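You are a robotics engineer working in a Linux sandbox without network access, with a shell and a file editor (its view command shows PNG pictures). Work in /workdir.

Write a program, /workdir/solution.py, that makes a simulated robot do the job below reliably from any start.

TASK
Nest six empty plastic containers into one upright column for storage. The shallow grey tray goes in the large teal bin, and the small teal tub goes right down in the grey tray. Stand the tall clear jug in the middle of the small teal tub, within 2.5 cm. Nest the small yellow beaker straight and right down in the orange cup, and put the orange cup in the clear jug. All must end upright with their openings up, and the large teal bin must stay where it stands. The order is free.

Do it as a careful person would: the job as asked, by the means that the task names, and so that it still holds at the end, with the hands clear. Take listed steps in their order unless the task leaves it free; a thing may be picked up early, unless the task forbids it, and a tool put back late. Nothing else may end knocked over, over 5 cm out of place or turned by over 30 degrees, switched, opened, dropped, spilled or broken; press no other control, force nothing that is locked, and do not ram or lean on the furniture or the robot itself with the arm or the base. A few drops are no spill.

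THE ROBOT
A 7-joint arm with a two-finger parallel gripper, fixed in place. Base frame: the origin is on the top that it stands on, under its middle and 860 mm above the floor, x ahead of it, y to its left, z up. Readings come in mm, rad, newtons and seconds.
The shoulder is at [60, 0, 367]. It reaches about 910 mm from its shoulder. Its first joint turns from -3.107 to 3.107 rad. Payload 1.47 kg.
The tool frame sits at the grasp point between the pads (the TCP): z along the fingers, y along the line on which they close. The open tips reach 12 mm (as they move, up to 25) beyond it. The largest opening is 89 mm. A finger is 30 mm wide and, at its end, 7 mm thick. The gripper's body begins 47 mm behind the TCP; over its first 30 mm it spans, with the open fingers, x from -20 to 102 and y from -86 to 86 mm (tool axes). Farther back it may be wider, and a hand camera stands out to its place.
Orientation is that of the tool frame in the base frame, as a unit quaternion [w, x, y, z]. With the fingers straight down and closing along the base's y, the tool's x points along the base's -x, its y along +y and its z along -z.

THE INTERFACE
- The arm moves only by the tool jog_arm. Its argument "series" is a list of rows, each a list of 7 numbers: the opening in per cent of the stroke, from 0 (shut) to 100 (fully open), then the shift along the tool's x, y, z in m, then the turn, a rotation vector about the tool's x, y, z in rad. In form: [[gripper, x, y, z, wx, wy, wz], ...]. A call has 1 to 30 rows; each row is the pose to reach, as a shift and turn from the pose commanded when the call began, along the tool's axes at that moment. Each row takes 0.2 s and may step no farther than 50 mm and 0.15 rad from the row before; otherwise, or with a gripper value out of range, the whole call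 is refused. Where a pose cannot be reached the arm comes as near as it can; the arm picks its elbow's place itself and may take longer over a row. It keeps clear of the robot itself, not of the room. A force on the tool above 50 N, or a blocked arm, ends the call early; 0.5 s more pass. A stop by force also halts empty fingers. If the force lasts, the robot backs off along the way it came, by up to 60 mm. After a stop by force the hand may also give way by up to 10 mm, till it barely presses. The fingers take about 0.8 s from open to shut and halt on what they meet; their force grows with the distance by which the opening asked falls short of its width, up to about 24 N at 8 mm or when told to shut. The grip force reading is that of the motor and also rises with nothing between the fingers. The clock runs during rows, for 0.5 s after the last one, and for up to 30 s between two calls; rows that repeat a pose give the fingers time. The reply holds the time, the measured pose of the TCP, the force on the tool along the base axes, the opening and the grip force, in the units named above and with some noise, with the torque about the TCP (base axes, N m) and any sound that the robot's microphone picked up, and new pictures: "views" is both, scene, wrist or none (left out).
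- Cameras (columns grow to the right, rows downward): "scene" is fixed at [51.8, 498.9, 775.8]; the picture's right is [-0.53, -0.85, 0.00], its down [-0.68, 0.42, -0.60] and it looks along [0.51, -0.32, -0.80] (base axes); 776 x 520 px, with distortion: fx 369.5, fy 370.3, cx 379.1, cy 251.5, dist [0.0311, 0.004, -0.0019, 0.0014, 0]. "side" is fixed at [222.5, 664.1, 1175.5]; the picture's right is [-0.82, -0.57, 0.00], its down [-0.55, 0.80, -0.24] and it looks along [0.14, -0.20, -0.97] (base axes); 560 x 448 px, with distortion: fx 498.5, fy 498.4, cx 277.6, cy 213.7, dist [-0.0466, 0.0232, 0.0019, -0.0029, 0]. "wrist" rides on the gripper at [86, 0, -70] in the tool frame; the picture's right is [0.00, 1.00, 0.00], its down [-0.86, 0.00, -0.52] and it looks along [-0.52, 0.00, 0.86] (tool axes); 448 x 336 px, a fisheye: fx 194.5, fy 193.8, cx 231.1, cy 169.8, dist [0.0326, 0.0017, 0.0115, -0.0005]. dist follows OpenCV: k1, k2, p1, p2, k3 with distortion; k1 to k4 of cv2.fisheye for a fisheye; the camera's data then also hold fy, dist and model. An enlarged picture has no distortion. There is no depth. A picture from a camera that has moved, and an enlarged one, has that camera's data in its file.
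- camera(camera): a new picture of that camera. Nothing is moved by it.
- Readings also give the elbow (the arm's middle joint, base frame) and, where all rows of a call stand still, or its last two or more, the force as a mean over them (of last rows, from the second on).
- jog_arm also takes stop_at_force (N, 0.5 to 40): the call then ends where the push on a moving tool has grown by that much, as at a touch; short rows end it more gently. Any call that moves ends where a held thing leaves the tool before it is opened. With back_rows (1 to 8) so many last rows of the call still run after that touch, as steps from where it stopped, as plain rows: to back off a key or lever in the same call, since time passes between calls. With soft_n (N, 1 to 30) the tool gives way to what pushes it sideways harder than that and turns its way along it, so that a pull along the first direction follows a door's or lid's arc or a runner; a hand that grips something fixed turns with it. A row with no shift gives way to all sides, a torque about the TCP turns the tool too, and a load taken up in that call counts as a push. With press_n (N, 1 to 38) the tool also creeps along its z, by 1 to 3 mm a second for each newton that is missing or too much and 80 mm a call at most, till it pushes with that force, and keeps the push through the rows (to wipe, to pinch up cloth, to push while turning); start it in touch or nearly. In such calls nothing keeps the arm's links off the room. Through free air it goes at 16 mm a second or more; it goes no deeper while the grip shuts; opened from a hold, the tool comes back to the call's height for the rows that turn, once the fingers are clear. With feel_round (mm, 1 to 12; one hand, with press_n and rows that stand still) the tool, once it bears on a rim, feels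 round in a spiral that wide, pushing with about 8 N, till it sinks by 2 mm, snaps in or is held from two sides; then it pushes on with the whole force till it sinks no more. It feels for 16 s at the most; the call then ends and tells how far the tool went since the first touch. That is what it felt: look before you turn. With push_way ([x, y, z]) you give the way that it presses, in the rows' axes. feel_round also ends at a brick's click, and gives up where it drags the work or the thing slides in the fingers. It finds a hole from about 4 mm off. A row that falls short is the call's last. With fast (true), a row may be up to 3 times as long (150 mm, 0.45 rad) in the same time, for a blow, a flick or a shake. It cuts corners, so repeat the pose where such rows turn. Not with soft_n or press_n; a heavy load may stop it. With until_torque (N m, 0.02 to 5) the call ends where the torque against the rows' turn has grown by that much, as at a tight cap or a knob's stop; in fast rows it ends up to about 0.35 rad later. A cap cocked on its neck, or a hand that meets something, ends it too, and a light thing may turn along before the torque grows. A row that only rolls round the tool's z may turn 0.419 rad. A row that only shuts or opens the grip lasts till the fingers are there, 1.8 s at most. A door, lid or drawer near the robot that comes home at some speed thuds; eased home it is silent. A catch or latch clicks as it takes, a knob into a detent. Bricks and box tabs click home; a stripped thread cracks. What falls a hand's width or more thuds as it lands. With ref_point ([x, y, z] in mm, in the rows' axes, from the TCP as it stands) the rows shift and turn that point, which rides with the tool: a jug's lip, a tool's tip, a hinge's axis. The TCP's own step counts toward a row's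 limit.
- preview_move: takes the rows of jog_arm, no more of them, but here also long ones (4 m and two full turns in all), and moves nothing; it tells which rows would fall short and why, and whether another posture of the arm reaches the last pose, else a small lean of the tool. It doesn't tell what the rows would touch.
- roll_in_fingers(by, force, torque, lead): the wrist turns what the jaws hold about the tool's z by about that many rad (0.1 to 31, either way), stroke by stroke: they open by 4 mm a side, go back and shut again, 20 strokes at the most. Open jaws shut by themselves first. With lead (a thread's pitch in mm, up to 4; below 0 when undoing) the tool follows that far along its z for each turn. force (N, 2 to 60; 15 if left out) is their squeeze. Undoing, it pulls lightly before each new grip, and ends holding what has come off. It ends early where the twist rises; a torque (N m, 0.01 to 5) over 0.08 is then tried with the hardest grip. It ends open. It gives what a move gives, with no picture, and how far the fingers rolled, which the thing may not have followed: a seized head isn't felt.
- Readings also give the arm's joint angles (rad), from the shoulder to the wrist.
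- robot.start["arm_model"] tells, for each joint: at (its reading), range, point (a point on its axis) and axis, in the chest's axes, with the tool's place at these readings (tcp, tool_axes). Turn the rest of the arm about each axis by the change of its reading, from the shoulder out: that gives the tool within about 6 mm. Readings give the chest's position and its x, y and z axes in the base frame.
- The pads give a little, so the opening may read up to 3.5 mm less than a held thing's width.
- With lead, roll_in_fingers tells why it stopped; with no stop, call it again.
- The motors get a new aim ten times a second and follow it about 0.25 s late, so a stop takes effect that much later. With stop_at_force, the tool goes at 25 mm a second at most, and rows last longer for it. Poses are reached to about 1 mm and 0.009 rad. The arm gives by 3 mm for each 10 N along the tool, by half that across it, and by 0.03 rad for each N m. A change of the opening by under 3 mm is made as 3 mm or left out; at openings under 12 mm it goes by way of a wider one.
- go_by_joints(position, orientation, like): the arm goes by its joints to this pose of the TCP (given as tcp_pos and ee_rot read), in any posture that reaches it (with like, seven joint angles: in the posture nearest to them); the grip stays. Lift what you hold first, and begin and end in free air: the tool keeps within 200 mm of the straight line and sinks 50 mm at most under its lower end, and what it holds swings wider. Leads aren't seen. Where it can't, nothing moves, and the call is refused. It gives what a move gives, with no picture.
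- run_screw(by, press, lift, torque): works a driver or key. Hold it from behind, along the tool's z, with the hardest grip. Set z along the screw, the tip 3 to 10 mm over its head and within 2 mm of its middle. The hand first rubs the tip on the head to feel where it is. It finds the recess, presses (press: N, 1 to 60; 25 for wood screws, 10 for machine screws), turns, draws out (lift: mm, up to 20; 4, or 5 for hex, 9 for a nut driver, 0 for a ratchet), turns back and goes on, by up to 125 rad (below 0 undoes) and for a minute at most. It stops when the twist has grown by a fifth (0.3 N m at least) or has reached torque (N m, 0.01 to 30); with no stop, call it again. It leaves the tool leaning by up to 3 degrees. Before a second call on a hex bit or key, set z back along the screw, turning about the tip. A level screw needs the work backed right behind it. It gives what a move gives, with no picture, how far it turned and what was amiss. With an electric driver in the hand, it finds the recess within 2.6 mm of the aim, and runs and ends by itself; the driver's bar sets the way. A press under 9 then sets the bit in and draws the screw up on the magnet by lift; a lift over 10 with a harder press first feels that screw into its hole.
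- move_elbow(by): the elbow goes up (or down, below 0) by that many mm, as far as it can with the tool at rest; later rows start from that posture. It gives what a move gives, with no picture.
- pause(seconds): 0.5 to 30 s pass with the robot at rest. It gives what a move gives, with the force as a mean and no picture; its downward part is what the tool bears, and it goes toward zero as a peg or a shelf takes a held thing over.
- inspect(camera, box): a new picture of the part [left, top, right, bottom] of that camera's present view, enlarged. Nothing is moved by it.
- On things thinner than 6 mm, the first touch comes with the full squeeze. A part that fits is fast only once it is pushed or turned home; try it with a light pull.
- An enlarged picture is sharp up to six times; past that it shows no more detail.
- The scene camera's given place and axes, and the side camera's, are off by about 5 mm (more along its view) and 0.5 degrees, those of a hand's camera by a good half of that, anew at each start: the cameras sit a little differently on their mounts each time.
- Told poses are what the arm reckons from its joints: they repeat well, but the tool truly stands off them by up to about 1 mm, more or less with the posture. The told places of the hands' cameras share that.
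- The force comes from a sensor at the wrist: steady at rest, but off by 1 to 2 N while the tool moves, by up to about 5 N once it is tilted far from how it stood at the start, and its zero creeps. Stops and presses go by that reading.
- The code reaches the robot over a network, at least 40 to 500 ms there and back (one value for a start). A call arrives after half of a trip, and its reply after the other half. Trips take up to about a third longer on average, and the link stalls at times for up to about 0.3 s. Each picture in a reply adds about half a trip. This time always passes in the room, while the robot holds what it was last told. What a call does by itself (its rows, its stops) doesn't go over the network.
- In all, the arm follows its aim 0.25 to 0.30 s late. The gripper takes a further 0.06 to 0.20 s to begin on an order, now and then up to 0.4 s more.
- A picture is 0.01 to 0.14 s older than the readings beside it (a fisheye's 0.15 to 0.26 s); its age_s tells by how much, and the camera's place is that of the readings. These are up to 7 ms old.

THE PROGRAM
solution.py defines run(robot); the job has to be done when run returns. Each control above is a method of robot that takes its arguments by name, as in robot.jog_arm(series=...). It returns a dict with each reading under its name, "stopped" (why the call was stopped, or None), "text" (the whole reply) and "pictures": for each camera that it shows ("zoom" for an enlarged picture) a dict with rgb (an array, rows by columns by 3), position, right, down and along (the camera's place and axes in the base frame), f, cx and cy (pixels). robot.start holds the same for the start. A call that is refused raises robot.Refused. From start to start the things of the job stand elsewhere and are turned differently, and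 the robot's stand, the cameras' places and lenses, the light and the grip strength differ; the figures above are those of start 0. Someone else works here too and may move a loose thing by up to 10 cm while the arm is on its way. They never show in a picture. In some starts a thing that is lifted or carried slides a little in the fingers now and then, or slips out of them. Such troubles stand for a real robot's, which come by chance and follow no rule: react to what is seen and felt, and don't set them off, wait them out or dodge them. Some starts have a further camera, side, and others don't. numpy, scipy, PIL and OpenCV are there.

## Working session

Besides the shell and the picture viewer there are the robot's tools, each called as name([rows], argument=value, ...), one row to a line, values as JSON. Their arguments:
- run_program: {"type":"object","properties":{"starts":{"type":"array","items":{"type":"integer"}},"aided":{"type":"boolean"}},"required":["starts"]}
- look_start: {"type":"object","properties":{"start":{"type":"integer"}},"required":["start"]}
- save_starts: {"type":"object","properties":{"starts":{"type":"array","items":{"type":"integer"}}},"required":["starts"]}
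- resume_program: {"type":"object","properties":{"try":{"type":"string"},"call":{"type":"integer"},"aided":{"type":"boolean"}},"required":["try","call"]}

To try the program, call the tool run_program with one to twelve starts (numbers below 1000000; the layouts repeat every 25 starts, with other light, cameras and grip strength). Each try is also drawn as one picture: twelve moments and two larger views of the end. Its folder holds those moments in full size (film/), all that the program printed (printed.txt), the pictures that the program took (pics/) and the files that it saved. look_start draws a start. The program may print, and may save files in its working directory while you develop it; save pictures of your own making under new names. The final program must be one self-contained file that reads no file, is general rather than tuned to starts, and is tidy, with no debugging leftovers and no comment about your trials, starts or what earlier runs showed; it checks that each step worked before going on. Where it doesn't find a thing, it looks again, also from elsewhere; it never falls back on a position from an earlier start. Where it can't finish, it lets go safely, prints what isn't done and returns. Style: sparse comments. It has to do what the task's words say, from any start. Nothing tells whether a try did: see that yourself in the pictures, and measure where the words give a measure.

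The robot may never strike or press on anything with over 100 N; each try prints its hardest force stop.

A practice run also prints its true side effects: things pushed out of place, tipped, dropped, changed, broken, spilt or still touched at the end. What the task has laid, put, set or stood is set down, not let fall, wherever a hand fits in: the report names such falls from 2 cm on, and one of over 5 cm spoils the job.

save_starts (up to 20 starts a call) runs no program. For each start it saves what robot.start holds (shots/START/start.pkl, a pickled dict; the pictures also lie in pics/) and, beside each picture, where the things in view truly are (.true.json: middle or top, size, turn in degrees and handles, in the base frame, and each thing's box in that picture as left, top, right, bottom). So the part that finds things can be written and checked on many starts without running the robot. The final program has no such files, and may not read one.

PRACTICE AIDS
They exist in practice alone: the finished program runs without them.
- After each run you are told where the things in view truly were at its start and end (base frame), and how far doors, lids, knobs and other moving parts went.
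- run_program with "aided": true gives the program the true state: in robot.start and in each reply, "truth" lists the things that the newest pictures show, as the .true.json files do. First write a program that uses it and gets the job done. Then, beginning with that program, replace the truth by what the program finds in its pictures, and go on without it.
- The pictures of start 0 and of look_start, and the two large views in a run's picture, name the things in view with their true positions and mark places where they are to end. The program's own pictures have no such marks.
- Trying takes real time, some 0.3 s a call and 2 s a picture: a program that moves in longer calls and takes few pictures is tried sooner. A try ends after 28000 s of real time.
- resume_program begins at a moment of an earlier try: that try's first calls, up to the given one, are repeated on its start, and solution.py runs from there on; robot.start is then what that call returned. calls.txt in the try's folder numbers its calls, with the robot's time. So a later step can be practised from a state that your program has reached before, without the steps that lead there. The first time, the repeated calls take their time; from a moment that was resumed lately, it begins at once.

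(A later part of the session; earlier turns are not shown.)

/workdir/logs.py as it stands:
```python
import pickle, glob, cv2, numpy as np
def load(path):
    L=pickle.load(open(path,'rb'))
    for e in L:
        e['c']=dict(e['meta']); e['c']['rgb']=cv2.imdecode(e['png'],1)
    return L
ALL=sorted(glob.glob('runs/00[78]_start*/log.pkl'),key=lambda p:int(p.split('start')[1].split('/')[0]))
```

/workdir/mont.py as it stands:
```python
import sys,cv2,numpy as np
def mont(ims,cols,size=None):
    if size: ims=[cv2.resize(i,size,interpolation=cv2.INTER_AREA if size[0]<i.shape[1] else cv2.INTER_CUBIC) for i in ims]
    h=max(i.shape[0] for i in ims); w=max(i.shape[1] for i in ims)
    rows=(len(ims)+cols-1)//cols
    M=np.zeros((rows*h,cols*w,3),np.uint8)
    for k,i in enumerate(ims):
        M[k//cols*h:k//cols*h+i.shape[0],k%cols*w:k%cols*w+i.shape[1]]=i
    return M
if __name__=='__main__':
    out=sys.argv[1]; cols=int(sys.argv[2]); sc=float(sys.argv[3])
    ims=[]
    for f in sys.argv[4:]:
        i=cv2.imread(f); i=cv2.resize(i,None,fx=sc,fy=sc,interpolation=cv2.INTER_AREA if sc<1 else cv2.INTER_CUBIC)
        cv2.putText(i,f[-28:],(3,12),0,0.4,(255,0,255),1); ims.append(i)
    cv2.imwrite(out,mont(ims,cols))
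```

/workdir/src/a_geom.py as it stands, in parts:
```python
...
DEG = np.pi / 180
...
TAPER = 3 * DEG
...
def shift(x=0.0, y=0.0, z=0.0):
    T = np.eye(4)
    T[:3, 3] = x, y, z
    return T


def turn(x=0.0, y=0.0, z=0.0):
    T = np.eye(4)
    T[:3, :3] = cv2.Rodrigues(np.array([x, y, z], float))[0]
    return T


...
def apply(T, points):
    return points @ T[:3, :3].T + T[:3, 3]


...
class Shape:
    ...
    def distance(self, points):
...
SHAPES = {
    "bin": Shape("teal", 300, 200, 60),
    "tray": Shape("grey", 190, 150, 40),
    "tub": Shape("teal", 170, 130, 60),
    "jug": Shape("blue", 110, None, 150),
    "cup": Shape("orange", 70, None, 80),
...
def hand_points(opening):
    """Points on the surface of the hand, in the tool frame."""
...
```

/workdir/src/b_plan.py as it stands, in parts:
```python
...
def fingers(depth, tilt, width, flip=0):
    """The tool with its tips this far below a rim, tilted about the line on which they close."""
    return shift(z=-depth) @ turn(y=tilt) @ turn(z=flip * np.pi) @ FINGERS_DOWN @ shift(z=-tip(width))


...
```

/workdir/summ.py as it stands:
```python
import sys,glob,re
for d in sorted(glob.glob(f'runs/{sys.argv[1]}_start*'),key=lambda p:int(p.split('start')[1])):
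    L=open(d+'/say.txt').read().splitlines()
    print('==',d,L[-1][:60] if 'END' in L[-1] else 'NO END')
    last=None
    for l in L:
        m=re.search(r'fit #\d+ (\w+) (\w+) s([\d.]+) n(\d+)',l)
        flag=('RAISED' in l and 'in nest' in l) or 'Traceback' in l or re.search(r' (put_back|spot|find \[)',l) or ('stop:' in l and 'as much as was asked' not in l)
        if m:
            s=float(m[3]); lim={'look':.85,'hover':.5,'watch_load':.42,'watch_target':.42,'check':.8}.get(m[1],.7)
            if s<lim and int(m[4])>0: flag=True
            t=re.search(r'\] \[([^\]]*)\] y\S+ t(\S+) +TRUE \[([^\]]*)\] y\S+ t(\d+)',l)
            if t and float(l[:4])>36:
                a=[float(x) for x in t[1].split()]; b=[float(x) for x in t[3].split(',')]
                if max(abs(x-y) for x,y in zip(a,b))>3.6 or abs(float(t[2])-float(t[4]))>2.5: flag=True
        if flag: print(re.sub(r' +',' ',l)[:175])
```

run_program(starts=[39,41,42,43,44,45,46,47,48,49,31,36], aided=true)

```text
start 39: the program ran to its end; ended at 249 s after 138 calls; force stops 0; side effects: none; picture: runs/015_start39/film.png
truly, at the start (base frame, mm): lotion tray middle [905.0, -61.0, 20.0], turned -48.0 degrees; room caddy middle [700.0, 200.0, 30.0], turned 180.0 degrees; capsule tub middle [572.0, -86.0, 30.0], turned -87.0 degrees; litre jug middle [420.0, 60.0, 75.0], turned 180.0 degrees; small beaker middle [271.0, 39.0, 35.0], turned -172.0 degrees; measuring cup middle [412.0, -122.0, 40.0], turned -177.0 degrees
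truly, at the end (base frame, mm): lotion tray middle [701.0, 201.0, 24.0], turned 0.0 degrees; room caddy middle [700.0, 200.0, 30.0], turned 180.0 degrees; capsule tub middle [701.0, 201.0, 38.0], turned 0.0 degrees; litre jug middle [702.0, 198.0, 87.0], turned -180.0 degrees; small beaker middle [699.0, 207.0, 55.0], turned 164.0 degrees; measuring cup middle [699.0, 207.0, 56.0], turned -146.0 degrees; open wax tin middle [480.0, 230.0, 7.0], turned 180.0 degrees; hand towel middle [719.0, 470.0, 3.0], its own corners [[932.0, 620.0, 3.0], [511.0, 604.0, 3.0], [511.0, 328.0, 3.0], [932.0, 344.0, 3.0]], 100% lying open; table scale tare button middle [385.0, 434.0, 19.0], slid to -0.0 (shut 0.0, open 2.0); face cloth middle [288.0, 227.0, 3.0], its own corners [[381.0, 337.0, 3.0], [184.0, 322.0, 3.0], [198.0, 124.0, 3.0], [395.0, 139.0, 3.0]], 100% lying open
truly, parts that move: table scale tare button slides from 0 (shut) to 2 (open) mm: -0 at the start, -0 to -0 on the way, -0 at the end

start 41: the program ran to its end; ended at 228 s after 130 calls; force stops 0; side effects: none; picture: runs/015_start41/film.png
truly, at the start (base frame, mm): lotion tray middle [559.0, -648.0, 20.0], turned -133.0 degrees; room caddy middle [641.0, -388.0, 30.0], turned -37.0 degrees; capsule tub middle [371.0, -484.0, 30.0], turned -37.0 degrees; litre jug middle [339.0, -255.0, 75.0], turned 135.0 degrees; small beaker middle [93.0, -198.0, 35.0], turned -129.0 degrees; measuring cup middle [236.0, -387.0, 40.0], turned 171.0 degrees; face cloth middle [365.0, -43.0, 3.0], its own corners [[508.0, -31.0, 3.0], [358.0, 98.0, 3.0], [228.0, -53.0, 3.0], [378.0, -181.0, 3.0]], 100% lying open; open wax tin middle [502.0, -177.0, 7.0], turned 135.0 degrees
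truly, at the end (base frame, mm): lotion tray middle [632.0, -366.0, 24.0], turned -37.0 degrees; room caddy middle [641.0, -388.0, 30.0], turned -37.0 degrees; capsule tub middle [632.0, -367.0, 38.0], turned -37.0 degrees; litre jug middle [633.0, -364.0, 87.0], turned 141.0 degrees; small beaker middle [633.0, -369.0, 55.0], turned -71.0 degrees; measuring cup middle [633.0, -369.0, 56.0], turned -144.0 degrees; open wax tin middle [502.0, -177.0, 7.0], turned 135.0 degrees; hand towel middle [841.0, -175.0, 3.0], its own corners [[1098.0, -220.0, 3.0], [789.0, 66.0, 3.0], [593.0, -129.0, 3.0], [902.0, -416.0, 3.0]], 100% lying open; face cloth middle [365.0, -43.0, 3.0], its own corners [[508.0, -31.0, 3.0], [358.0, 98.0, 3.0], [228.0, -53.0, 3.0], [378.0, -181.0, 3.0]], 100% lying open
truly, parts that move: table scale tare button slides from 0 (shut) to 2 (open) mm: -0 at the start, -0 to -0 on the way, -0 at the end

start 42: the program ran to its end; ended at 229 s after 132 calls; force stops 0; side effects: none; picture: runs/015_start42/film.png
truly, at the start (base frame, mm): lotion tray middle [641.0, 624.0, 20.0], turned 55.0 degrees; room caddy middle [389.0, 672.0, 30.0], turned -135.0 degrees; capsule tub middle [478.0, 460.0, 30.0], turned -44.0 degrees; litre jug middle [290.0, 375.0, 75.0], turned -135.0 degrees; small beaker middle [248.0, 169.0, 35.0], turned 151.0 degrees; measuring cup middle [367.0, 264.0, 40.0], turned -52.0 degrees; open wax tin middle [212.0, 537.0, 7.0], turned -135.0 degrees; face cloth middle [78.0, 400.0, 3.0], its own corners [[66.0, 543.0, 3.0], [-62.0, 393.0, 3.0], [88.0, 263.0, 3.0], [216.0, 413.0, 3.0]], 100% lying open
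truly, at the end (base frame, mm): lotion tray middle [371.0, 639.0, 24.0], turned 45.0 degrees; room caddy middle [389.0, 672.0, 30.0], turned -135.0 degrees; capsule tub middle [370.0, 640.0, 38.0], turned -135.0 degrees; litre jug middle [370.0, 639.0, 87.0], turned -150.0 degrees; small beaker middle [380.0, 633.0, 55.0], turned -157.0 degrees; measuring cup middle [380.0, 634.0, 56.0], turned -35.0 degrees; open wax tin middle [212.0, 537.0, 7.0], turned -135.0 degrees; face cloth middle [78.0, 400.0, 3.0], its own corners [[66.0, 543.0, 3.0], [-62.0, 393.0, 3.0], [88.0, 263.0, 3.0], [216.0, 413.0, 3.0]], 100% lying open; table scale tare button middle [1.0, 614.0, 19.0], slid to -0.0 (shut 0.0, open 2.0); hand towel middle [211.0, 877.0, 3.0], its own corners [[255.0, 1133.0, 3.0], [-31.0, 824.0, 3.0], [165.0, 628.0, 3.0], [451.0, 938.0, 3.0]], 100% lying open
truly, parts that move: table scale tare button slides from 0 (shut) to 2 (open) mm: -0 at the start, -0 to -0 on the way, -0 at the end

start 43: the program ran to its end; ended at 270 s after 132 calls; force stops 0; side effects: none; picture: runs/015_start43/film.png
truly, at the start (base frame, mm): lotion tray middle [901.0, -50.0, 20.0], turned -149.0 degrees; room caddy middle [700.0, 200.0, 30.0], turned 180.0 degrees; capsule tub middle [629.0, -65.0, 30.0], turned -2.0 degrees; litre jug middle [420.0, 60.0, 75.0], turned 180.0 degrees; small beaker middle [276.0, -19.0, 35.0], turned -7.0 degrees; measuring cup middle [402.0, -53.0, 40.0], turned -60.0 degrees
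truly, at the end (base frame, mm): lotion tray middle [699.0, 200.0, 24.0], turned 179.0 degrees; room caddy middle [700.0, 200.0, 30.0], turned 180.0 degrees; capsule tub middle [698.0, 200.0, 38.0], turned -1.0 degrees; litre jug middle [700.0, 197.0, 87.0], turned -166.0 degrees; small beaker middle [706.0, 189.0, 55.0], turned 0.0 degrees; measuring cup middle [706.0, 189.0, 56.0], turned -22.0 degrees; open wax tin middle [480.0, 230.0, 7.0], turned 180.0 degrees; hand towel middle [719.0, 470.0, 3.0], its own corners [[932.0, 620.0, 3.0], [511.0, 604.0, 3.0], [511.0, 328.0, 3.0], [932.0, 344.0, 3.0]], 100% lying open; face cloth middle [288.0, 227.0, 3.0], its own corners [[381.0, 337.0, 3.0], [184.0, 322.0, 3.0], [198.0, 124.0, 3.0], [395.0, 139.0, 3.0]], 100% lying open; table scale tare button middle [385.0, 434.0, 19.0], slid to -0.0 (shut 0.0, open 2.0)
truly, parts that move: table scale tare button slides from 0 (shut) to 2 (open) mm: -0 at the start, -0 to -0 on the way, -0 at the end

start 44: the program ran to its end; ended at 245 s after 135 calls; force stops 0; side effects: none; picture: runs/015_start44/film.png
truly, at the start (base frame, mm): lotion tray middle [864.0, -58.0, 20.0], turned 112.0 degrees; room caddy middle [700.0, 200.0, 30.0], turned 180.0 degrees; capsule tub middle [637.0, -48.0, 30.0], turned 104.0 degrees; litre jug middle [388.0, 41.0, 75.0], turned -14.0 degrees; small beaker middle [269.0, -34.0, 35.0], turned 171.0 degrees; measuring cup middle [482.0, -90.0, 40.0], turned 138.0 degrees
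truly, at the end (base frame, mm): lotion tray middle [701.0, 200.0, 24.0], turned -180.0 degrees; room caddy middle [700.0, 200.0, 30.0], turned 180.0 degrees; capsule tub middle [701.0, 198.0, 38.0], turned 180.0 degrees; litre jug middle [703.0, 195.0, 87.0], turned 9.0 degrees; small beaker middle [702.0, 188.0, 55.0], turned -169.0 degrees; measuring cup middle [702.0, 188.0, 56.0], turned 165.0 degrees; open wax tin middle [480.0, 230.0, 7.0], turned 180.0 degrees; hand towel middle [719.0, 470.0, 3.0], its own corners [[932.0, 620.0, 3.0], [511.0, 604.0, 3.0], [511.0, 328.0, 3.0], [932.0, 344.0, 3.0]], 100% lying open; face cloth middle [288.0, 227.0, 3.0], its own corners [[381.0, 337.0, 3.0], [184.0, 322.0, 3.0], [198.0, 124.0, 3.0], [395.0, 139.0, 3.0]], 100% lying open; table scale tare button middle [385.0, 434.0, 19.0], slid to -0.0 (shut 0.0, open 2.0)
truly, parts that move: table scale tare button slides from 0 (shut) to 2 (open) mm: -0 at the start, -0 to -0 on the way, -0 at the end

start 45: the program ran to its end; ended at 268 s after 156 calls; force stops 1, the hardest at 50 N; side effects: none; picture: runs/015_start45/film.png
truly, at the start (base frame, mm): lotion tray middle [896.0, -64.0, 20.0], turned 121.0 degrees; room caddy middle [750.0, 200.0, 30.0], turned 180.0 degrees; capsule tub middle [642.0, -24.0, 30.0], turned -154.0 degrees; litre jug middle [470.0, 60.0, 75.0], turned 180.0 degrees; small beaker middle [251.0, 1.0, 35.0], turned -73.0 degrees; measuring cup middle [449.0, -51.0, 40.0], turned -75.0 degrees
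truly, at the end (base frame, mm): lotion tray middle [737.0, 200.0, 24.0], turned 180.0 degrees; room caddy middle [750.0, 200.0, 30.0], turned 180.0 degrees; capsule tub middle [737.0, 200.0, 38.0], turned 180.0 degrees; litre jug middle [737.0, 198.0, 87.0], turned 164.0 degrees; small beaker middle [736.0, 194.0, 55.0], turned -114.0 degrees; measuring cup middle [736.0, 194.0, 56.0], turned -77.0 degrees; open wax tin middle [530.0, 230.0, 7.0], turned 180.0 degrees; hand towel middle [769.0, 470.0, 3.0], its own corners [[982.0, 620.0, 3.0], [561.0, 604.0, 3.0], [561.0, 328.0, 3.0], [982.0, 344.0, 3.0]], 100% lying open; face cloth middle [338.0, 227.0, 3.0], its own corners [[431.0, 337.0, 3.0], [234.0, 322.0, 3.0], [248.0, 124.0, 3.0], [445.0, 139.0, 3.0]], 100% lying open; table scale tare button middle [435.0, 434.0, 19.0], slid to -0.0 (shut 0.0, open 2.0)
truly, parts that move: table scale tare button slides from 0 (shut) to 2 (open) mm: -0 at the start, -0 to -0 on the way, -0 at the end
Trying again: the tub has been moved.

start 46: the program ran to its end; ended at 254 s after 131 calls; force stops 0; side effects: none; picture: runs/015_start46/film.png
truly, at the start (base frame, mm): lotion tray middle [624.0, 543.0, 20.0], turned -46.0 degrees; room caddy middle [404.0, 691.0, 30.0], turned -141.0 degrees; capsule tub middle [442.0, 425.0, 30.0], turned 56.0 degrees; litre jug middle [287.0, 318.0, 75.0], turned 159.0 degrees; small beaker middle [243.0, 163.0, 35.0], turned 165.0 degrees; measuring cup middle [395.0, 233.0, 40.0], turned 159.0 degrees; open wax tin middle [177.0, 502.0, 7.0], turned -135.0 degrees
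truly, at the end (base frame, mm): lotion tray middle [393.0, 682.0, 24.0], turned 39.0 degrees; room caddy middle [404.0, 691.0, 30.0], turned -141.0 degrees; capsule tub middle [393.0, 683.0, 38.0], turned -141.0 degrees; litre jug middle [393.0, 680.0, 87.0], turned 144.0 degrees; small beaker middle [401.0, 673.0, 55.0], turned 133.0 degrees; measuring cup middle [401.0, 673.0, 56.0], turned 162.0 degrees; open wax tin middle [177.0, 502.0, 7.0], turned -135.0 degrees; hand towel middle [175.0, 841.0, 3.0], its own corners [[220.0, 1098.0, 3.0], [-66.0, 789.0, 3.0], [129.0, 593.0, 3.0], [415.0, 903.0, 3.0]], 100% lying open
truly, parts that move: table scale tare button slides from 0 (shut) to 2 (open) mm: -0 at the start, -0 to -0 on the way, -0 at the end

start 47: the program ran to its end; ended at 229 s after 130 calls; force stops 0; side effects: none; picture: runs/015_start47/film.png
truly, at the start (base frame, mm): lotion tray middle [567.0, -622.0, 20.0], turned -57.0 degrees; room caddy middle [636.0, -354.0, 30.0], turned 135.0 degrees; capsule tub middle [412.0, -484.0, 30.0], turned -124.0 degrees; litre jug middle [352.0, -280.0, 75.0], turned -34.0 degrees; small beaker middle [148.0, -170.0, 35.0], turned -82.0 degrees; measuring cup middle [213.0, -343.0, 40.0], turned 8.0 degrees; open wax tin middle [502.0, -177.0, 7.0], turned 135.0 degrees
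truly, at the end (base frame, mm): lotion tray middle [637.0, -354.0, 24.0], turned -45.0 degrees; room caddy middle [636.0, -354.0, 30.0], turned 135.0 degrees; capsule tub middle [636.0, -353.0, 38.0], turned -45.0 degrees; litre jug middle [634.0, -355.0, 87.0], turned -35.0 degrees; small beaker middle [623.0, -361.0, 55.0], turned -63.0 degrees; measuring cup middle [623.0, -361.0, 56.0], turned 33.0 degrees; open wax tin middle [502.0, -177.0, 7.0], turned 135.0 degrees; hand towel middle [841.0, -175.0, 3.0], its own corners [[1098.0, -220.0, 3.0], [789.0, 66.0, 3.0], [593.0, -129.0, 3.0], [902.0, -416.0, 3.0]], 100% lying open; table scale tare button middle [579.0, 35.0, 19.0], slid to -0.0 (shut 0.0, open 2.0); face cloth middle [365.0, -43.0, 3.0], its own corners [[508.0, -31.0, 3.0], [358.0, 98.0, 3.0], [228.0, -53.0, 3.0], [378.0, -181.0, 3.0]], 100% lying open
truly, parts that move: table scale tare button slides from 0 (shut) to 2 (open) mm: -0 at the start, -0 to -0 on the way, -0 at the end

start 48: the program ran to its end; ended at 268 s after 130 calls; force stops 0; side effects: none; picture: runs/015_start48/film.png
truly, at the start (base frame, mm): lotion tray middle [806.0, -6.0, 20.0], turned -176.0 degrees; room caddy middle [700.0, 200.0, 30.0], turned 180.0 degrees; capsule tub middle [580.0, -84.0, 30.0], turned 98.0 degrees; litre jug middle [420.0, 60.0, 75.0], turned 180.0 degrees; small beaker middle [240.0, -50.0, 35.0], turned -40.0 degrees; measuring cup middle [442.0, -100.0, 40.0], turned -116.0 degrees; open wax tin middle [480.0, 230.0, 7.0], turned 180.0 degrees; face cloth middle [288.0, 227.0, 3.0], its own corners [[381.0, 337.0, 3.0], [184.0, 322.0, 3.0], [198.0, 124.0, 3.0], [395.0, 139.0, 3.0]], 100% lying open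; table scale tare button middle [385.0, 434.0, 19.0], slid to -0.0 (shut 0.0, open 2.0)
truly, at the end (base frame, mm): lotion tray middle [702.0, 201.0, 24.0], turned 180.0 degrees; room caddy middle [700.0, 200.0, 30.0], turned 180.0 degrees; capsule tub middle [704.0, 202.0, 38.0], turned 180.0 degrees; litre jug middle [704.0, 205.0, 87.0], turned -168.0 degrees; small beaker middle [706.0, 206.0, 55.0], turned -9.0 degrees; measuring cup middle [706.0, 206.0, 56.0], turned -82.0 degrees; open wax tin middle [480.0, 230.0, 7.0], turned 180.0 degrees; hand towel middle [719.0, 470.0, 3.0], its own corners [[932.0, 620.0, 3.0], [511.0, 604.0, 3.0], [511.0, 328.0, 3.0], [932.0, 344.0, 3.0]], 100% lying open; table scale tare button middle [385.0, 434.0, 19.0], slid to -0.0 (shut 0.0, open 2.0); face cloth middle [288.0, 227.0, 3.0], its own corners [[381.0, 337.0, 3.0], [184.0, 322.0, 3.0], [198.0, 124.0, 3.0], [395.0, 139.0, 3.0]], 100% lying open
truly, parts that move: table scale tare button slides from 0 (shut) to 2 (open) mm: -0 at the start, -0 to -0 on the way, -0 at the end

start 49: the program ran to its end; ended at 266 s after 156 calls; force stops 0; side effects: none; picture: runs/015_start49/film.png
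truly, at the start (base frame, mm): lotion tray middle [923.0, -37.0, 20.0], turned 53.0 degrees; room caddy middle [750.0, 200.0, 30.0], turned -180.0 degrees; capsule tub middle [637.0, -75.0, 30.0], turned 83.0 degrees; litre jug middle [470.0, 60.0, 75.0], turned -180.0 degrees; small beaker middle [305.0, -7.0, 35.0], turned 152.0 degrees; measuring cup middle [491.0, -102.0, 40.0], turned -5.0 degrees; face cloth middle [338.0, 228.0, 3.0], its own corners [[431.0, 337.0, 3.0], [234.0, 322.0, 3.0], [248.0, 124.0, 3.0], [445.0, 139.0, 3.0]], 100% lying open
truly, at the end (base frame, mm): lotion tray middle [739.0, 202.0, 24.0], turned 0.0 degrees; room caddy middle [750.0, 200.0, 30.0], turned 180.0 degrees; capsule tub middle [740.0, 203.0, 38.0], turned -180.0 degrees; litre jug middle [740.0, 205.0, 87.0], turned -152.0 degrees; small beaker middle [738.0, 209.0, 55.0], turned -174.0 degrees; measuring cup middle [738.0, 209.0, 56.0], turned 40.0 degrees; open wax tin middle [530.0, 230.0, 7.0], turned -180.0 degrees; hand towel middle [769.0, 471.0, 3.0], its own corners [[982.0, 621.0, 3.0], [561.0, 604.0, 3.0], [561.0, 328.0, 3.0], [982.0, 344.0, 3.0]], 100% lying open; face cloth middle [338.0, 228.0, 3.0], its own corners [[431.0, 337.0, 3.0], [234.0, 322.0, 3.0], [248.0, 124.0, 3.0], [445.0, 139.0, 3.0]], 100% lying open; table scale tare button middle [435.0, 434.0, 19.0], slid to -0.0 (shut 0.0, open 2.0)
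truly, parts that move: table scale tare button slides from 0 (shut) to 2 (open) mm: -0 at the start, -0 to -0 on the way, -0 at the end
Trying again: the tub has been moved.

start 31: the program ran to its end; ended at 235 s after 131 calls; force stops 0; side effects: none; picture: runs/015_start31/film.png
truly, at the start (base frame, mm): lotion tray middle [907.0, -74.0, 20.0], turned 81.0 degrees; room caddy middle [764.0, 193.0, 30.0], turned 7.0 degrees; capsule tub middle [591.0, -75.0, 30.0], turned -73.0 degrees; litre jug middle [374.0, 28.0, 75.0], turned 98.0 degrees; small beaker middle [187.0, -28.0, 35.0], turned -16.0 degrees; measuring cup middle [289.0, -100.0, 40.0], turned -178.0 degrees
truly, at the end (base frame, mm): lotion tray middle [722.0, 198.0, 24.0], turned -173.0 degrees; room caddy middle [764.0, 193.0, 30.0], turned 7.0 degrees; capsule tub middle [722.0, 197.0, 38.0], turned 7.0 degrees; litre jug middle [721.0, 199.0, 87.0], turned 118.0 degrees; small beaker middle [723.0, 197.0, 55.0], turned 21.0 degrees; measuring cup middle [723.0, 197.0, 56.0], turned -123.0 degrees; open wax tin middle [480.0, 230.0, 7.0], turned 180.0 degrees; hand towel middle [719.0, 470.0, 3.0], its own corners [[932.0, 620.0, 3.0], [511.0, 604.0, 3.0], [511.0, 328.0, 3.0], [932.0, 344.0, 3.0]], 100% lying open
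truly, parts that move: table scale tare button slides from 0 (shut) to 2 (open) mm: -0 at the start, -0 to -0 on the way, -0 at the end

start 36: the program ran to its end; ended at 31 s after 18 calls; force stops 0; side effects: none; picture: runs/015_start36/film.png
truly, at the start (base frame, mm): lotion tray middle [542.0, -618.0, 20.0], turned 1.0 degrees; room caddy middle [636.0, -354.0, 30.0], turned 135.0 degrees; capsule tub middle [373.0, -441.0, 30.0], turned -54.0 degrees; litre jug middle [402.0, -252.0, 75.0], turned -57.0 degrees; small beaker middle [202.0, -134.0, 35.0], turned 43.0 degrees; measuring cup middle [173.0, -320.0, 40.0], turned 3.0 degrees
truly, at the end (base frame, mm): lotion tray middle [542.0, -618.0, 20.0], turned 1.0 degrees; room caddy middle [636.0, -354.0, 30.0], turned 135.0 degrees; capsule tub middle [373.0, -441.0, 30.0], turned -54.0 degrees; litre jug middle [402.0, -252.0, 75.0], turned -57.0 degrees; small beaker middle [202.0, -134.0, 35.0], turned 43.0 degrees; measuring cup middle [173.0, -320.0, 40.0], turned 3.0 degrees; face cloth middle [365.0, -43.0, 3.0], its own corners [[508.0, -31.0, 3.0], [358.0, 98.0, 3.0], [228.0, -53.0, 3.0], [378.0, -181.0, 3.0]], 100% lying open; open wax tin middle [502.0, -177.0, 7.0], turned 135.0 degrees
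truly, parts that move: table scale tare button slides from 0 (shut) to 2 (open) mm: -0 at the start, -0 to -0 on the way, -0 at the end
Stopped: the arm fell short.
Not done: the beaker is not seated in the cup.
Not done: the cup is not seated in the jug.
Not done: the tray is not seated in the bin.
Not done: the tub is not seated in the tray.
Not done: the jug is not seated in the tub.
```

```bash
cd /workdir && python3 summ.py 015 | grep -v "look cup s0.9" | cut -c1-170
```

```text
== runs/015_start31  235 END cpu 11 [] {'bin': '[765.1 191.1   1.3] y7 t0.0', 't
 29 fit #9 look beaker s0.84 n165 [-6.8 -0.2 0.7 -0. -0. -0. ] [185.2 -27.2 35.7] y-0 t0.0 TRUE [187.0, -28.0, 35.0] y-16 t0
== runs/015_start36   31 END cpu 4 [('beaker', 'cup'), ('cup', 'jug'), ('tray', 
== runs/015_start39  249 END cpu 11 [] {'bin': '[ 6.983e+02  2.011e+02 -4.000e-0
 225 fit #42 watch_load jug s0.57 n158 [-0.3 -0. -3.4 -0. -1.9 -0. ] [415.3 60.5 103.1] y-0 t2.1 TRUE [420.0, 60.0, 101.0] y180 t0
== runs/015_start41  228 END cpu 11 [] {'bin': '[ 640.6 -388.7    0. ] y143 t0.0
== runs/015_start42  229 END cpu 12 [] {'bin': '[3.873e+02 6.729e+02 6.000e-01] 
== runs/015_start43  269 END cpu 11 [] {'bin': '[699.7 198.1   0. ] y0 t0.0', 't
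 165 fit #29 watch_load tray s0.20 n221 [-3.7 -0.2 6.8 0.3 -3.8 1.1] [699.4 191.9 88.8] y-0 t1.8 TRUE [700.0, 197.0, 77.0] y180 t15
== runs/015_start44  244 END cpu 11 [] {'bin': '[ 6.981e+02  2.006e+02 -2.000e-0
 178 fit #34 hover bin s0.26 n149 [-10.3 -4. -0. 0. 0. 2. ] [687.9 196.6 29.8] y1 t0.0 TRUE [700.0, 200.0, 30.0] y180 t0
 222 fit #41 watch_load jug s0.48 n159 [-0.9 -0.5 -2.8 -0.2 -2.1 -0. ] [383.7 42.2 102.1] y0 t2.0 TRUE [388.0, 41.0, 100.0] y-14 t0
 222 fit #41 watch_load jug s0.47 n160 [-0.9 -0.6 -2.7 -0.2 -2. -0. ] [383.7 42.2 102. ] y0 t2.0 TRUE [388.0, 41.0, 100.0] y-14 t0
== runs/015_start45  268 END cpu 14 [] {'bin': '[7.504e+02 1.989e+02 4.000e-01] 
 113 stop: stopped in row 2: the force on the tool passed its limit at 50 N (the readings are from af [469.3, 42.5, 114.5] [0.4, -0.1, 0.6] 15.2 
 170 fit #34 hover tub s0.04 n314 [-1.2 -4.3 0.1 0. -0. 0. ] [642.8 -28.8 30.8] y26 t0.0 TRUE [703.0, -58.0, 30.0] y-153 t0
 170 RAISED in nest Trouble('the tub has been moved')
 183 fit #36 look tub s0.03 n390 [ -3.3 -11.3 0.2 0. 0. -0.2] [644. -36.1 30.9] y26 t0.0 TRUE [703.0, -58.0, 30.0] y-153 t0
 183 fit #36 look tub s0.02 n390 [ -3.5 -10.8 -0. -1.2 0.6 -1. ] [643.6 -36.1 30.7] y25 t0.7 TRUE [703.0, -58.0, 30.0] y-153 t0
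 183 find ['tub']
== runs/015_start46  254 END cpu 12 [] {'bin': '[ 4.031e+02  6.915e+02 -6.000e-0
== runs/015_start47  229 END cpu 11 [] {'bin': '[ 636.7 -354.1    0.8] y135 t0.0
== runs/015_start48  268 END cpu 11 [] {'bin': '[701.8 200.5   0. ] y-0 t0.0', '
== runs/015_start49  266 END cpu 15 [] {'bin': '[752.8 199.8   1.4] y0 t0.0', 't
 18 fit #5 look tray s0.84 n359 [ 4. -5. 5.8 -0.1 0.3 -5.3] [927.3 -35.5 25.8] y53 t0.1 TRUE [923.0, -37.0, 20.0] y53 t0
 167 fit #34 hover tub s0.03 n315 [17.6 2.6 -0.2 -0. 0. 0.7] [636.9 -57.8 29.9] y84 t0.0 TRUE [690.0, -63.0, 30.0] y83 t0
 167 RAISED in nest Trouble('the tub has been moved')
 181 fit #36 look tub s0.02 n390 [ 17.3 -11.5 0.8 -0. 0. 0.1] [650.9 -59.8 30.9] y83 t0.0 TRUE [690.0, -63.0, 30.0] y83 t0
 181 fit #36 look tub s0.02 n390 [ 17.4 -11. 0.7 -1.1 0.5 0.1] [650.7 -59.8 30.8] y83 t0.6 TRUE [690.0, -63.0, 30.0] y83 t0
 181 find ['tub']
 252 fit #53 watch_load jug s0.84 n152 [-0.3 0.5 1.4 -0.4 -0.5 -0. ] [740.5 200.6 156.1] y-135 t0.8 TRUE [738.0, 205.0, 159.0] y-151 t2
```

```bash
cd /workdir && cut -c1-200 runs/015_start36/say.txt; cat runs/015_start36/calls.txt | tail -8; echo; sed -n '/nest cup jug/,/nest tray/p' runs/015_start45/say.txt | cut -c1-200; echo; sed -n '/nest tray/,/nest tub/p' runs/015_start43/say.txt | cut -c1-200; grep -h "release cup" -B3 -A1 runs/015_*/say.txt | grep -v "^--" | cut -c1-170 | grep -v release | head -50
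```

```text
   0 find
   6 square_up
   8   -> [-0.7 -0.4 -0.   2.1 -0.   1.4  0. ]
  16   fit #4 look bin s0.96 n396 [ 5.3 -2.6  4.9  0.  -0.  -3.8] [ 634.  -351.4   34.9] y135 t0.0  TRUE [636.0, -354.0, 30.0] y135 t0
  20   fit #5 look tray s0.85 n396 [-3.   2.1  5.  -0.   0.   2.7] [ 540.  -615.9   25. ] y1 t0.0  TRUE [542.0, -618.0, 20.0] y1 t0
  20   fit #5 look tray s0.85 n396 [-2.5  2.2  4.9 -0.7  1.6  2.7] [ 540.2 -615.9   24.9] y1 t0.8  TRUE [542.0, -618.0, 20.0] y1 t0
  23   fit #6 look tub s0.96 n390 [ 3.6  1.9  5.3  0.  -0.   2.8] [ 371.4 -439.1   35.3] y125 t0.0  TRUE [373.0, -441.0, 30.0] y-54 t0
  26   fit #7 look jug s0.99 n276 [-0.8  0.6  4.8  0.   0.   0. ] [ 401.2 -251.4   79.8] y0 t0.0  TRUE [402.0, -252.0, 75.0] y-57 t0
  30   fit #8 look cup s0.95 n174 [-5.3  2.8  4.8  0.   0.  -0. ] [ 171.7 -318.2   44.8] y-0 t0.0  TRUE [173.0, -320.0, 40.0] y3 t0
  31   RAISED in find Trouble('the arm fell short')
  31 END cpu 4 [('beaker', 'cup'), ('cup', 'jug'), ('tray', 'bin'), ('tub', 'tray'), ('jug', 'tub')] {'bin': '[ 634.  -351.4    4.9] y135 t0.0', 'tray': '[ 539.9 -616.     4.9] y1 t0.8', 'tub': '[ 371
11 19.8 s inspect
12 23.0 s jog_arm
13 23.3 s inspect
14 26.1 s jog_arm
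15 26.4 s inspect
16 29.6 s jog_arm
17 29.8 s inspect
18 31.3 s jog_arm

  79 nest cup jug
  82   fit #20 look jug s0.99 n276 [ 0.2 -0.6  0.1  0.   0.   0. ] [469.7  59.1  75.1] y0 t0.0  TRUE [470.0, 60.0, 75.0] y180 t0
  84   fit #21 look cup s0.98 n174 [ 0.8 -0.2  0.4  0.   0.   0. ] [446.5 -50.5  39.6] y0 t0.0  TRUE [446.0, -50.0, 40.0] y-75 t0
  84 hover cup jug
  87   fit #22 hover cup s0.85 n139 [-0.1  0.6  0.9  0.   0.  -0. ] [446.3 -49.9  40.5] y-0 t0.0  TRUE [446.0, -50.0, 40.0] y-75 t0
  87   -> grip cost 0.0 roll -3 slant 3/3 wd 312 hold [  0. -29.  90.]
  87 pick cup
  98   fit #23 watch_load cup s0.78 n121 [-0.2 -0.7 -0.1 -0.2  0.2  0. ] [446.8 -50.   65.3] y-15 t0.5  TRUE [447.0, -50.0, 65.0] y-76 t0
  98   -> (12.4, [-0.1, -0.5, -1.2])
  98 line_up cup jug
 103   fit #24 watch_load cup s0.83 n121 [ 0.2 -0.2 -0.  -0.1 -0.   0. ] [470.3  63.3 208.5] y-0 t10.4  TRUE [470.0, 63.0, 208.0] y-61 t10
 103   fit #24 watch_target jug s0.97 n173 [ 0.2  1.  -0.1  0.   0.  -0. ] [469.9  60.1  75. ] y-0 t0.0  TRUE [470.0, 60.0, 75.0] y180 t0
 105   -> goal [469.9  42.2 119.2] wd 343
 113 release cup
 113    stop: stopped in row 2: the force on the tool passed its limit at 50 N (the readings are from af [469.3, 42.5, 114.5] [0.4, -0.1, 0.6] 15.2 
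 114   -> ('[469.8  53.4  20. ] y0 t11.9', [469.3, 42.5, 114.5], [0.4, -0.1, 0.6])
 120   fit #25 look jug s0.99 n276 [-0.   0.2 -0.2 -0.   0.  -0. ] [469.9  60.2  74.8] y-0 t0.0  TRUE [470.0, 61.0, 75.0] y179 t0
 120   fit #25 check cup s0.98 n174 [ 0.4 -5.2 -2.2  0.   0.  -0. ] [470.2  56.5  41.7] y0 t0.0  TRUE [470.0, 57.0, 44.0] y-62 t0
 120 nest tray bin

 135 nest tray bin
 139   fit #25 look bin s0.97 n396 [ 1.9  0.   0.  -0.   0.   0. ] [699.7 198.1  30. ] y0 t0.0  TRUE [700.0, 200.0, 30.0] y180 t0
 143   fit #26 look tray s0.94 n396 [ 1.3 -1.8 -0.2 -0.   0.   0.1] [900.6 -51.   19.8] y31 t0.0  TRUE [901.0, -50.0, 20.0] y-149 t0
 143 hover tray bin
 150   fit #27 hover tray s0.53 n322 [ 0.3  0.8  0.6  0.  -0.   0.2] [900.5 -50.2  20.3] y31 t0.0  TRUE [901.0, -50.0, 20.0] y-149 t0
 150   -> grip cost 4.3 roll 125 slant 17/14 wd 613 hold [-94.  36.  37.]
 150 pick tray
 159   fit #28 watch_load tray s0.53 n210 [ 0.8  0.1 -1.   1.1  3.1 -1.6] [899.1 -48.1  60. ] y32 t9.4  TRUE [900.0, -49.0, 59.0] y-149 t10
 159   -> (2.9, [0.3, 0.2, -1.3])
 159 line_up tray bin
 165   fit #29 watch_load tray s0.20 n221 [-3.7 -0.2  6.8  0.3 -3.8  1.1] [699.4 191.9  88.8] y-0 t1.8  TRUE [700.0, 197.0, 77.0] y180 t15
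 165   fit #29 watch_load tray s0.61 n192 [-4.8  0.  11.1 -0.4 31.1  0.8] [700.1 196.3  76.2] y0 t14.7  TRUE [700.0, 197.0, 77.0] y180 t15
 165   fit #29 watch_target bin s0.55 n182 [ 0.8  2.1  0.  -0.  -0.   0.9] [700.5 200.1  30. ] y0 t0.0  TRUE [700.0, 200.0, 30.0] y180 t0
 168   fit #30 watch_load tray s0.72 n191 [-0.8  0.   0.2  0.1 -0.4 -0.2] [699.8 197.2  94.4] y-0 t0.3  TRUE [699.0, 199.0, 95.0] y179 t0
 168   fit #30 watch_target bin s0.49 n174 [ 0.9  2.3  0.   0.  -0.   1.7] [700.6 200.4  30. ] y1 t0.0  TRUE [700.0, 200.0, 30.0] y180 t0
 171   -> goal [606.  243.3  47.8] wd 590
 174    stop: stopped in row 7: the force on the tool changed by as much as was asked; the commanded pos [605.5, 243.5, 47.8] [0.2, 0.4, -1.5] 2.9 
 176 release tray
 178   -> ('[698.9 197.8   3.9] y-0 t0.2', [605.5, 243.6, 47.7], [0.1, 0.3, -0.4])
 187   fit #31 look tray s0.98 n396 [-0.1  1.2  0.8 -0.   0.  -0.9] [698.8 199.1  24.8] y-1 t0.0  TRUE [699.0, 200.0, 24.0] y179 t0
 187 nest tub tray
  99   fit #23 watch_load cup s0.88 n115 [ 0.2  0.  -0.9 -0.2  0.1 -0. ] [373.7  31.  209.8] y0 t10.3  TRUE [374.0, 31.0, 209.0] y-145 t10
  99   fit #23 watch_target jug s0.97 n175 [-0.2  0.7 -0.   0.   0.  -0. ] [373.7  27.9  75.4] y-0 t0.0  TRUE [374.0, 28.0, 75.0] y98 t0
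 101   -> goal [374.4  11.8 119.2] wd 242
 110   -> ('[374.3  25.   22.5] y0 t9.9', [375.2, 12.1, 115.2], [0.0, -0.9, 2.2])
 110   fit #25 watch_load cup s0.83 n123 [ 0.1 -0.  -0.4  0.  -0.   0. ] [418.5  58.3 208.4] y-165 t10.2  TRUE [420.0, 58.0, 208.0] y-148 t10
 110   fit #25 watch_target jug s0.97 n173 [-0.3 -0.2 -0.   0.   0.  -0. ] [417.8  60.7  74.9] y-0 t0.0  TRUE [420.0, 60.0, 75.0] y180 t0
 112   -> goal [414.1  76.4 118.7] wd 292
 122   -> ('[415.7  67.4  19.8] y-165 t11.8', [413.9, 76.3, 113.8], [0.8, 0.6, -0.3])
 100   fit #23 watch_load cup s0.77 n118 [-0.5 -0.1 -0.1 -0.2  0.2  0. ] [ 340.7 -253.1  209. ] y-45 t10.3  TRUE [341.0, -253.0, 209.0] y-157 t10
 100   fit #23 watch_target jug s0.97 n171 [ 0.7  0.5 -0.   0.  -0.   0. ] [ 339.2 -254.6   74.9] y-0 t0.0  TRUE [339.0, -255.0, 75.0] y135 t0
 102   -> goal [ 328.4 -266.6  119.4] wd 306
 111   -> ('[ 334.4 -259.1   20. ] y-45 t12.1', [328.9, -267.4, 114.9], [0.4, -0.9, 1.6])
  97   fit #23 watch_load cup s0.87 n121 [ 0.7  0.1 -0.4 -0.1 -0.  -0. ] [288.  376.  209.6] y60 t12.3  TRUE [289.0, 375.0, 209.0] y-21 t12
  97   fit #23 watch_target jug s0.97 n169 [-0.5  0.4 -0.   0.   0.   0. ] [289.1 375.9  75.1] y-0 t0.0  TRUE [290.0, 375.0, 75.0] y-135 t0
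  99   -> goal [304.3 366.8 119.4] wd 365
 109   -> ('[295.4 372.3  19.7] y60 t12.0', [304.4, 366.7, 114.5], [-0.2, 0.0, -0.1])
 116   fit #23 watch_load cup s0.89 n120 [ 0.1  0.1 -0.1 -0.3 -0.2  0. ] [419.4  62.8 208.4] y-0 t10.4  TRUE [419.0, 63.0, 208.0] y-45 t10
 116   fit #23 watch_target jug s0.97 n175 [-0.1  0.3 -0.   0.   0.   0. ] [420.   59.9  74.8] y-0 t0.0  TRUE [420.0, 60.0, 75.0] y180 t0
 118   -> goal [419.8  42.4 118.7] wd 292
 128   -> ('[420.5  52.5  20.3] y-0 t11.9', [420.1, 42.1, 114.6], [0.3, 0.4, 1.2])
 106   fit #23 watch_target jug s0.97 n175 [-0.   0.8 -0.   0.   0.   0. ] [387.   41.2  74.7] y-0 t0.0  TRUE [388.0, 41.0, 75.0] y-14 t0
 108   -> goal [387.3  24.5 118.4] wd 258
 114    stop: stopped in row 7: the force on the tool changed by as much as was asked; the commanded pos [388.0, 24.4, 114.7] [-0.2, 0.2, 0.1] 12.8 
 117   -> ('[387.7  38.1  21.6] y0 t10.1', [388.0, 24.4, 114.9], [0.0, 0.1, 0.6])
 103   fit #24 watch_load cup s0.83 n121 [ 0.2 -0.2 -0.  -0.1 -0.   0. ] [470.3  63.3 208.5] y-0 t10.4  TRUE [470.0, 63.0, 208.0] y-61 t10
 103   fit #24 watch_target jug s0.97 n173 [ 0.2  1.  -0.1  0.   0.  -0. ] [469.9  60.1  75. ] y-0 t0.0  TRUE [470.0, 60.0, 75.0] y180 t0
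 105   -> goal [469.9  42.2 119.2] wd 343
 113    stop: stopped in row 2: the force on the tool passed its limit at 50 N (the readings are from af [469.3, 42.5, 114.5] [0.4, -0.1, 0.6] 15.2 
 105   fit #23 watch_target jug s0.97 n171 [-0.3  0.1 -0.   0.   0.  -0. ] [287.  318.6  74.8] y-0 t0.0  TRUE [287.0, 318.0, 75.0] y159 t0
 108   -> goal [299.3 306.9 119. ] wd 321
 114    stop: stopped in row 7: the force on the tool changed by as much as was asked; the commanded pos [299.7, 307.3, 115.2] [-0.4, -0.3, 0.6] 13.2 
 118   -> ('[290.7 316.3  21.6] y45 t10.2', [299.8, 307.5, 115.7], [-0.2, 0.3, 1.4])
  99   fit #23 watch_load cup s0.75 n122 [-0.3  0.4  0.4 -0.3  0.1  0. ] [ 352.8 -279.3  208.6] y-45 t12.4  TRUE [353.0, -279.0, 209.0] y34 t12
  99   fit #23 watch_target jug s0.97 n171 [ 0.3  0.6 -0.1  0.  -0.   0. ] [ 352.2 -280.5   75.3] y0 t0.0  TRUE [352.0, -280.0, 75.0] y-34 t0
 100   -> goal [ 339.1 -292.7  119.3] wd 331
 110   -> ('[ 346.2 -286.6   19.1] y-45 t12.0', [339.0, -293.0, 114.4], [0.3, 0.3, 0.1])
 117   fit #23 watch_load cup s0.83 n117 [-0.3 -0.1  0.2  0.   0.1  0. ] [420.7  55.4 208.6] y-165 t10.2  TRUE [421.0, 56.0, 209.0] y-88 t10
 117   fit #23 watch_target jug s0.97 n174 [-0.8  1.  -0.1  0.   0.  -0. ] [419.5  60.1  75.1] y-0 t0.0  TRUE [420.0, 60.0, 75.0] y180 t0
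 119   -> goal [417.   76.5 119. ] wd 298
 129   -> ('[418.6  63.1  21.8] y-165 t10.0', [416.6, 76.6, 114.6], [0.1, -0.1, 1.4])
  98   fit #23 watch_load cup s0.84 n116 [-0.2  0.  -0.   0.1 -0.1 -0. ] [470.3  58.1 209.3] y-165 t12.0  TRUE [471.0, 59.0, 209.0] y25 t12
  98   fit #23 watch_target jug s0.97 n169 [-0.5  0.4 -0.   0.   0.  -0. ] [469.6  60.2  74.6] y-0 t0.0  TRUE [470.0, 60.0, 75.0] y-180 t0
  99   -> goal [466.8  76.7 119.1] wd 346
 109   -> ('[468.1  67.2  21.2] y-165 t12.1', [466.6, 77.0, 115.0], [-0.1, -0.9, 1.7])
```

```bash
cd /workdir && cat > t_lean.py <<'E'
from dev import *
for depth in (14,12):
  hold=shift(0,-28.5,80)@turn(x=TAPER)@fingers(depth,0,5,0)
  points=np.vstack([SHAPES['cup'].surface,apply(hold,hand_points(18))]); points=points[points[:,2]<200]
  for lean in (6,8,10,12,14,16,18,20,24,-6,-10,-14):
    best=[]
    for side in range(-14,16):
        T=shift(0,side,80)@turn(x=-lean*DEG)@shift(z=-40); placed=apply(T,points); drop=-80
        while (gap:=SHAPES['jug'].distance(placed-[0,0,drop+.5]).min())>1.2: drop+=max(.5,int(gap-1.2))
        best.append((drop,side))
    d,s=max(best); print(depth,'lean',lean,'centre',80-d,'fall',80-d-44,'sides',[x[1] for x in best if x[0]>=d-1],'tcp',(shift(z=-d)@shift(0,s,80)@turn(x=-lean*DEG)@shift(z=-40)@hold)[:3,3].round(1))
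E
python3 t_lean.py
```

```text
14 lean 6 centre 70.5 fall 26.5 sides [6] tcp [  0.  -17.6 123.5]
14 lean 8 centre 68.5 fall 24.5 sides [3, 4, 5] tcp [  0.  -16.8 122.3]
14 lean 10 centre 64.0 fall 20.0 sides [3, 4] tcp [  0.  -16.9 118.5]
14 lean 12 centre 64.5 fall 20.5 sides [-2, -1, 0, 1, 2] tcp [  0.  -16.  119.6]
14 lean 14 centre 66.5 fall 22.5 sides [-2, -1, 0, 1] tcp [  0.  -17.  122.2]
14 lean 16 centre 69.0 fall 25.0 sides [-1, 0] tcp [  0.  -14.1 125.3]
14 lean 18 centre 74.0 fall 30.0 sides [-1, 0] tcp [  0.  -13.1 130.7]
14 lean 20 centre 91.0 fall 47.0 sides [-1] tcp [  0.  -11.1 148.1]
14 lean 24 centre 122.0 fall 78.0 sides [-1] tcp [  0.   -7.1 179.7]
14 lean -6 centre 103.5 fall 59.5 sides [8, 9] tcp [  0.  -25.1 150.4]
14 lean -10 centre 125.5 fall 81.5 sides [3, 4, 5, 6, 7] tcp [  0.  -30.3 169.9]
14 lean -14 centre 129.5 fall 85.5 sides [4, 5] tcp [  0.  -35.3 171.2]
12 lean 6 centre 68.5 fall 24.5 sides [6] tcp [  0.  -17.5 123.5]
12 lean 8 centre 66.5 fall 22.5 sides [3, 4, 5] tcp [  0.  -16.6 122.2]
12 lean 10 centre 62.0 fall 18.0 sides [3] tcp [  0.  -16.6 118.5]
12 lean 12 centre 62.5 fall 18.5 sides [-3, -2, -1, 0, 1, 2] tcp [  0.  -17.6 119.6]
12 lean 14 centre 64.5 fall 20.5 sides [-2, -1, 0, 1] tcp [  0.  -17.6 122.2]
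12 lean 16 centre 67.0 fall 23.0 sides [-1, 0] tcp [  0.  -13.6 125.2]
12 lean 18 centre 74.0 fall 30.0 sides [-1, 0] tcp [  0.  -12.6 132.6]
12 lean 20 centre 91.0 fall 47.0 sides [-1] tcp [  0.  -10.5 150. ]
12 lean 24 centre 122.0 fall 78.0 sides [-1] tcp [  0.   -6.4 181.5]
12 lean -6 centre 103.5 fall 59.5 sides [9] tcp [  0.  -25.4 152.4]
12 lean -10 centre 123.5 fall 79.5 sides [3, 4, 5, 6, 7] tcp [  0.  -30.8 169.8]
12 lean -14 centre 127.5 fall 83.5 sides [5] tcp [  0.  -35.9 171.1]
```

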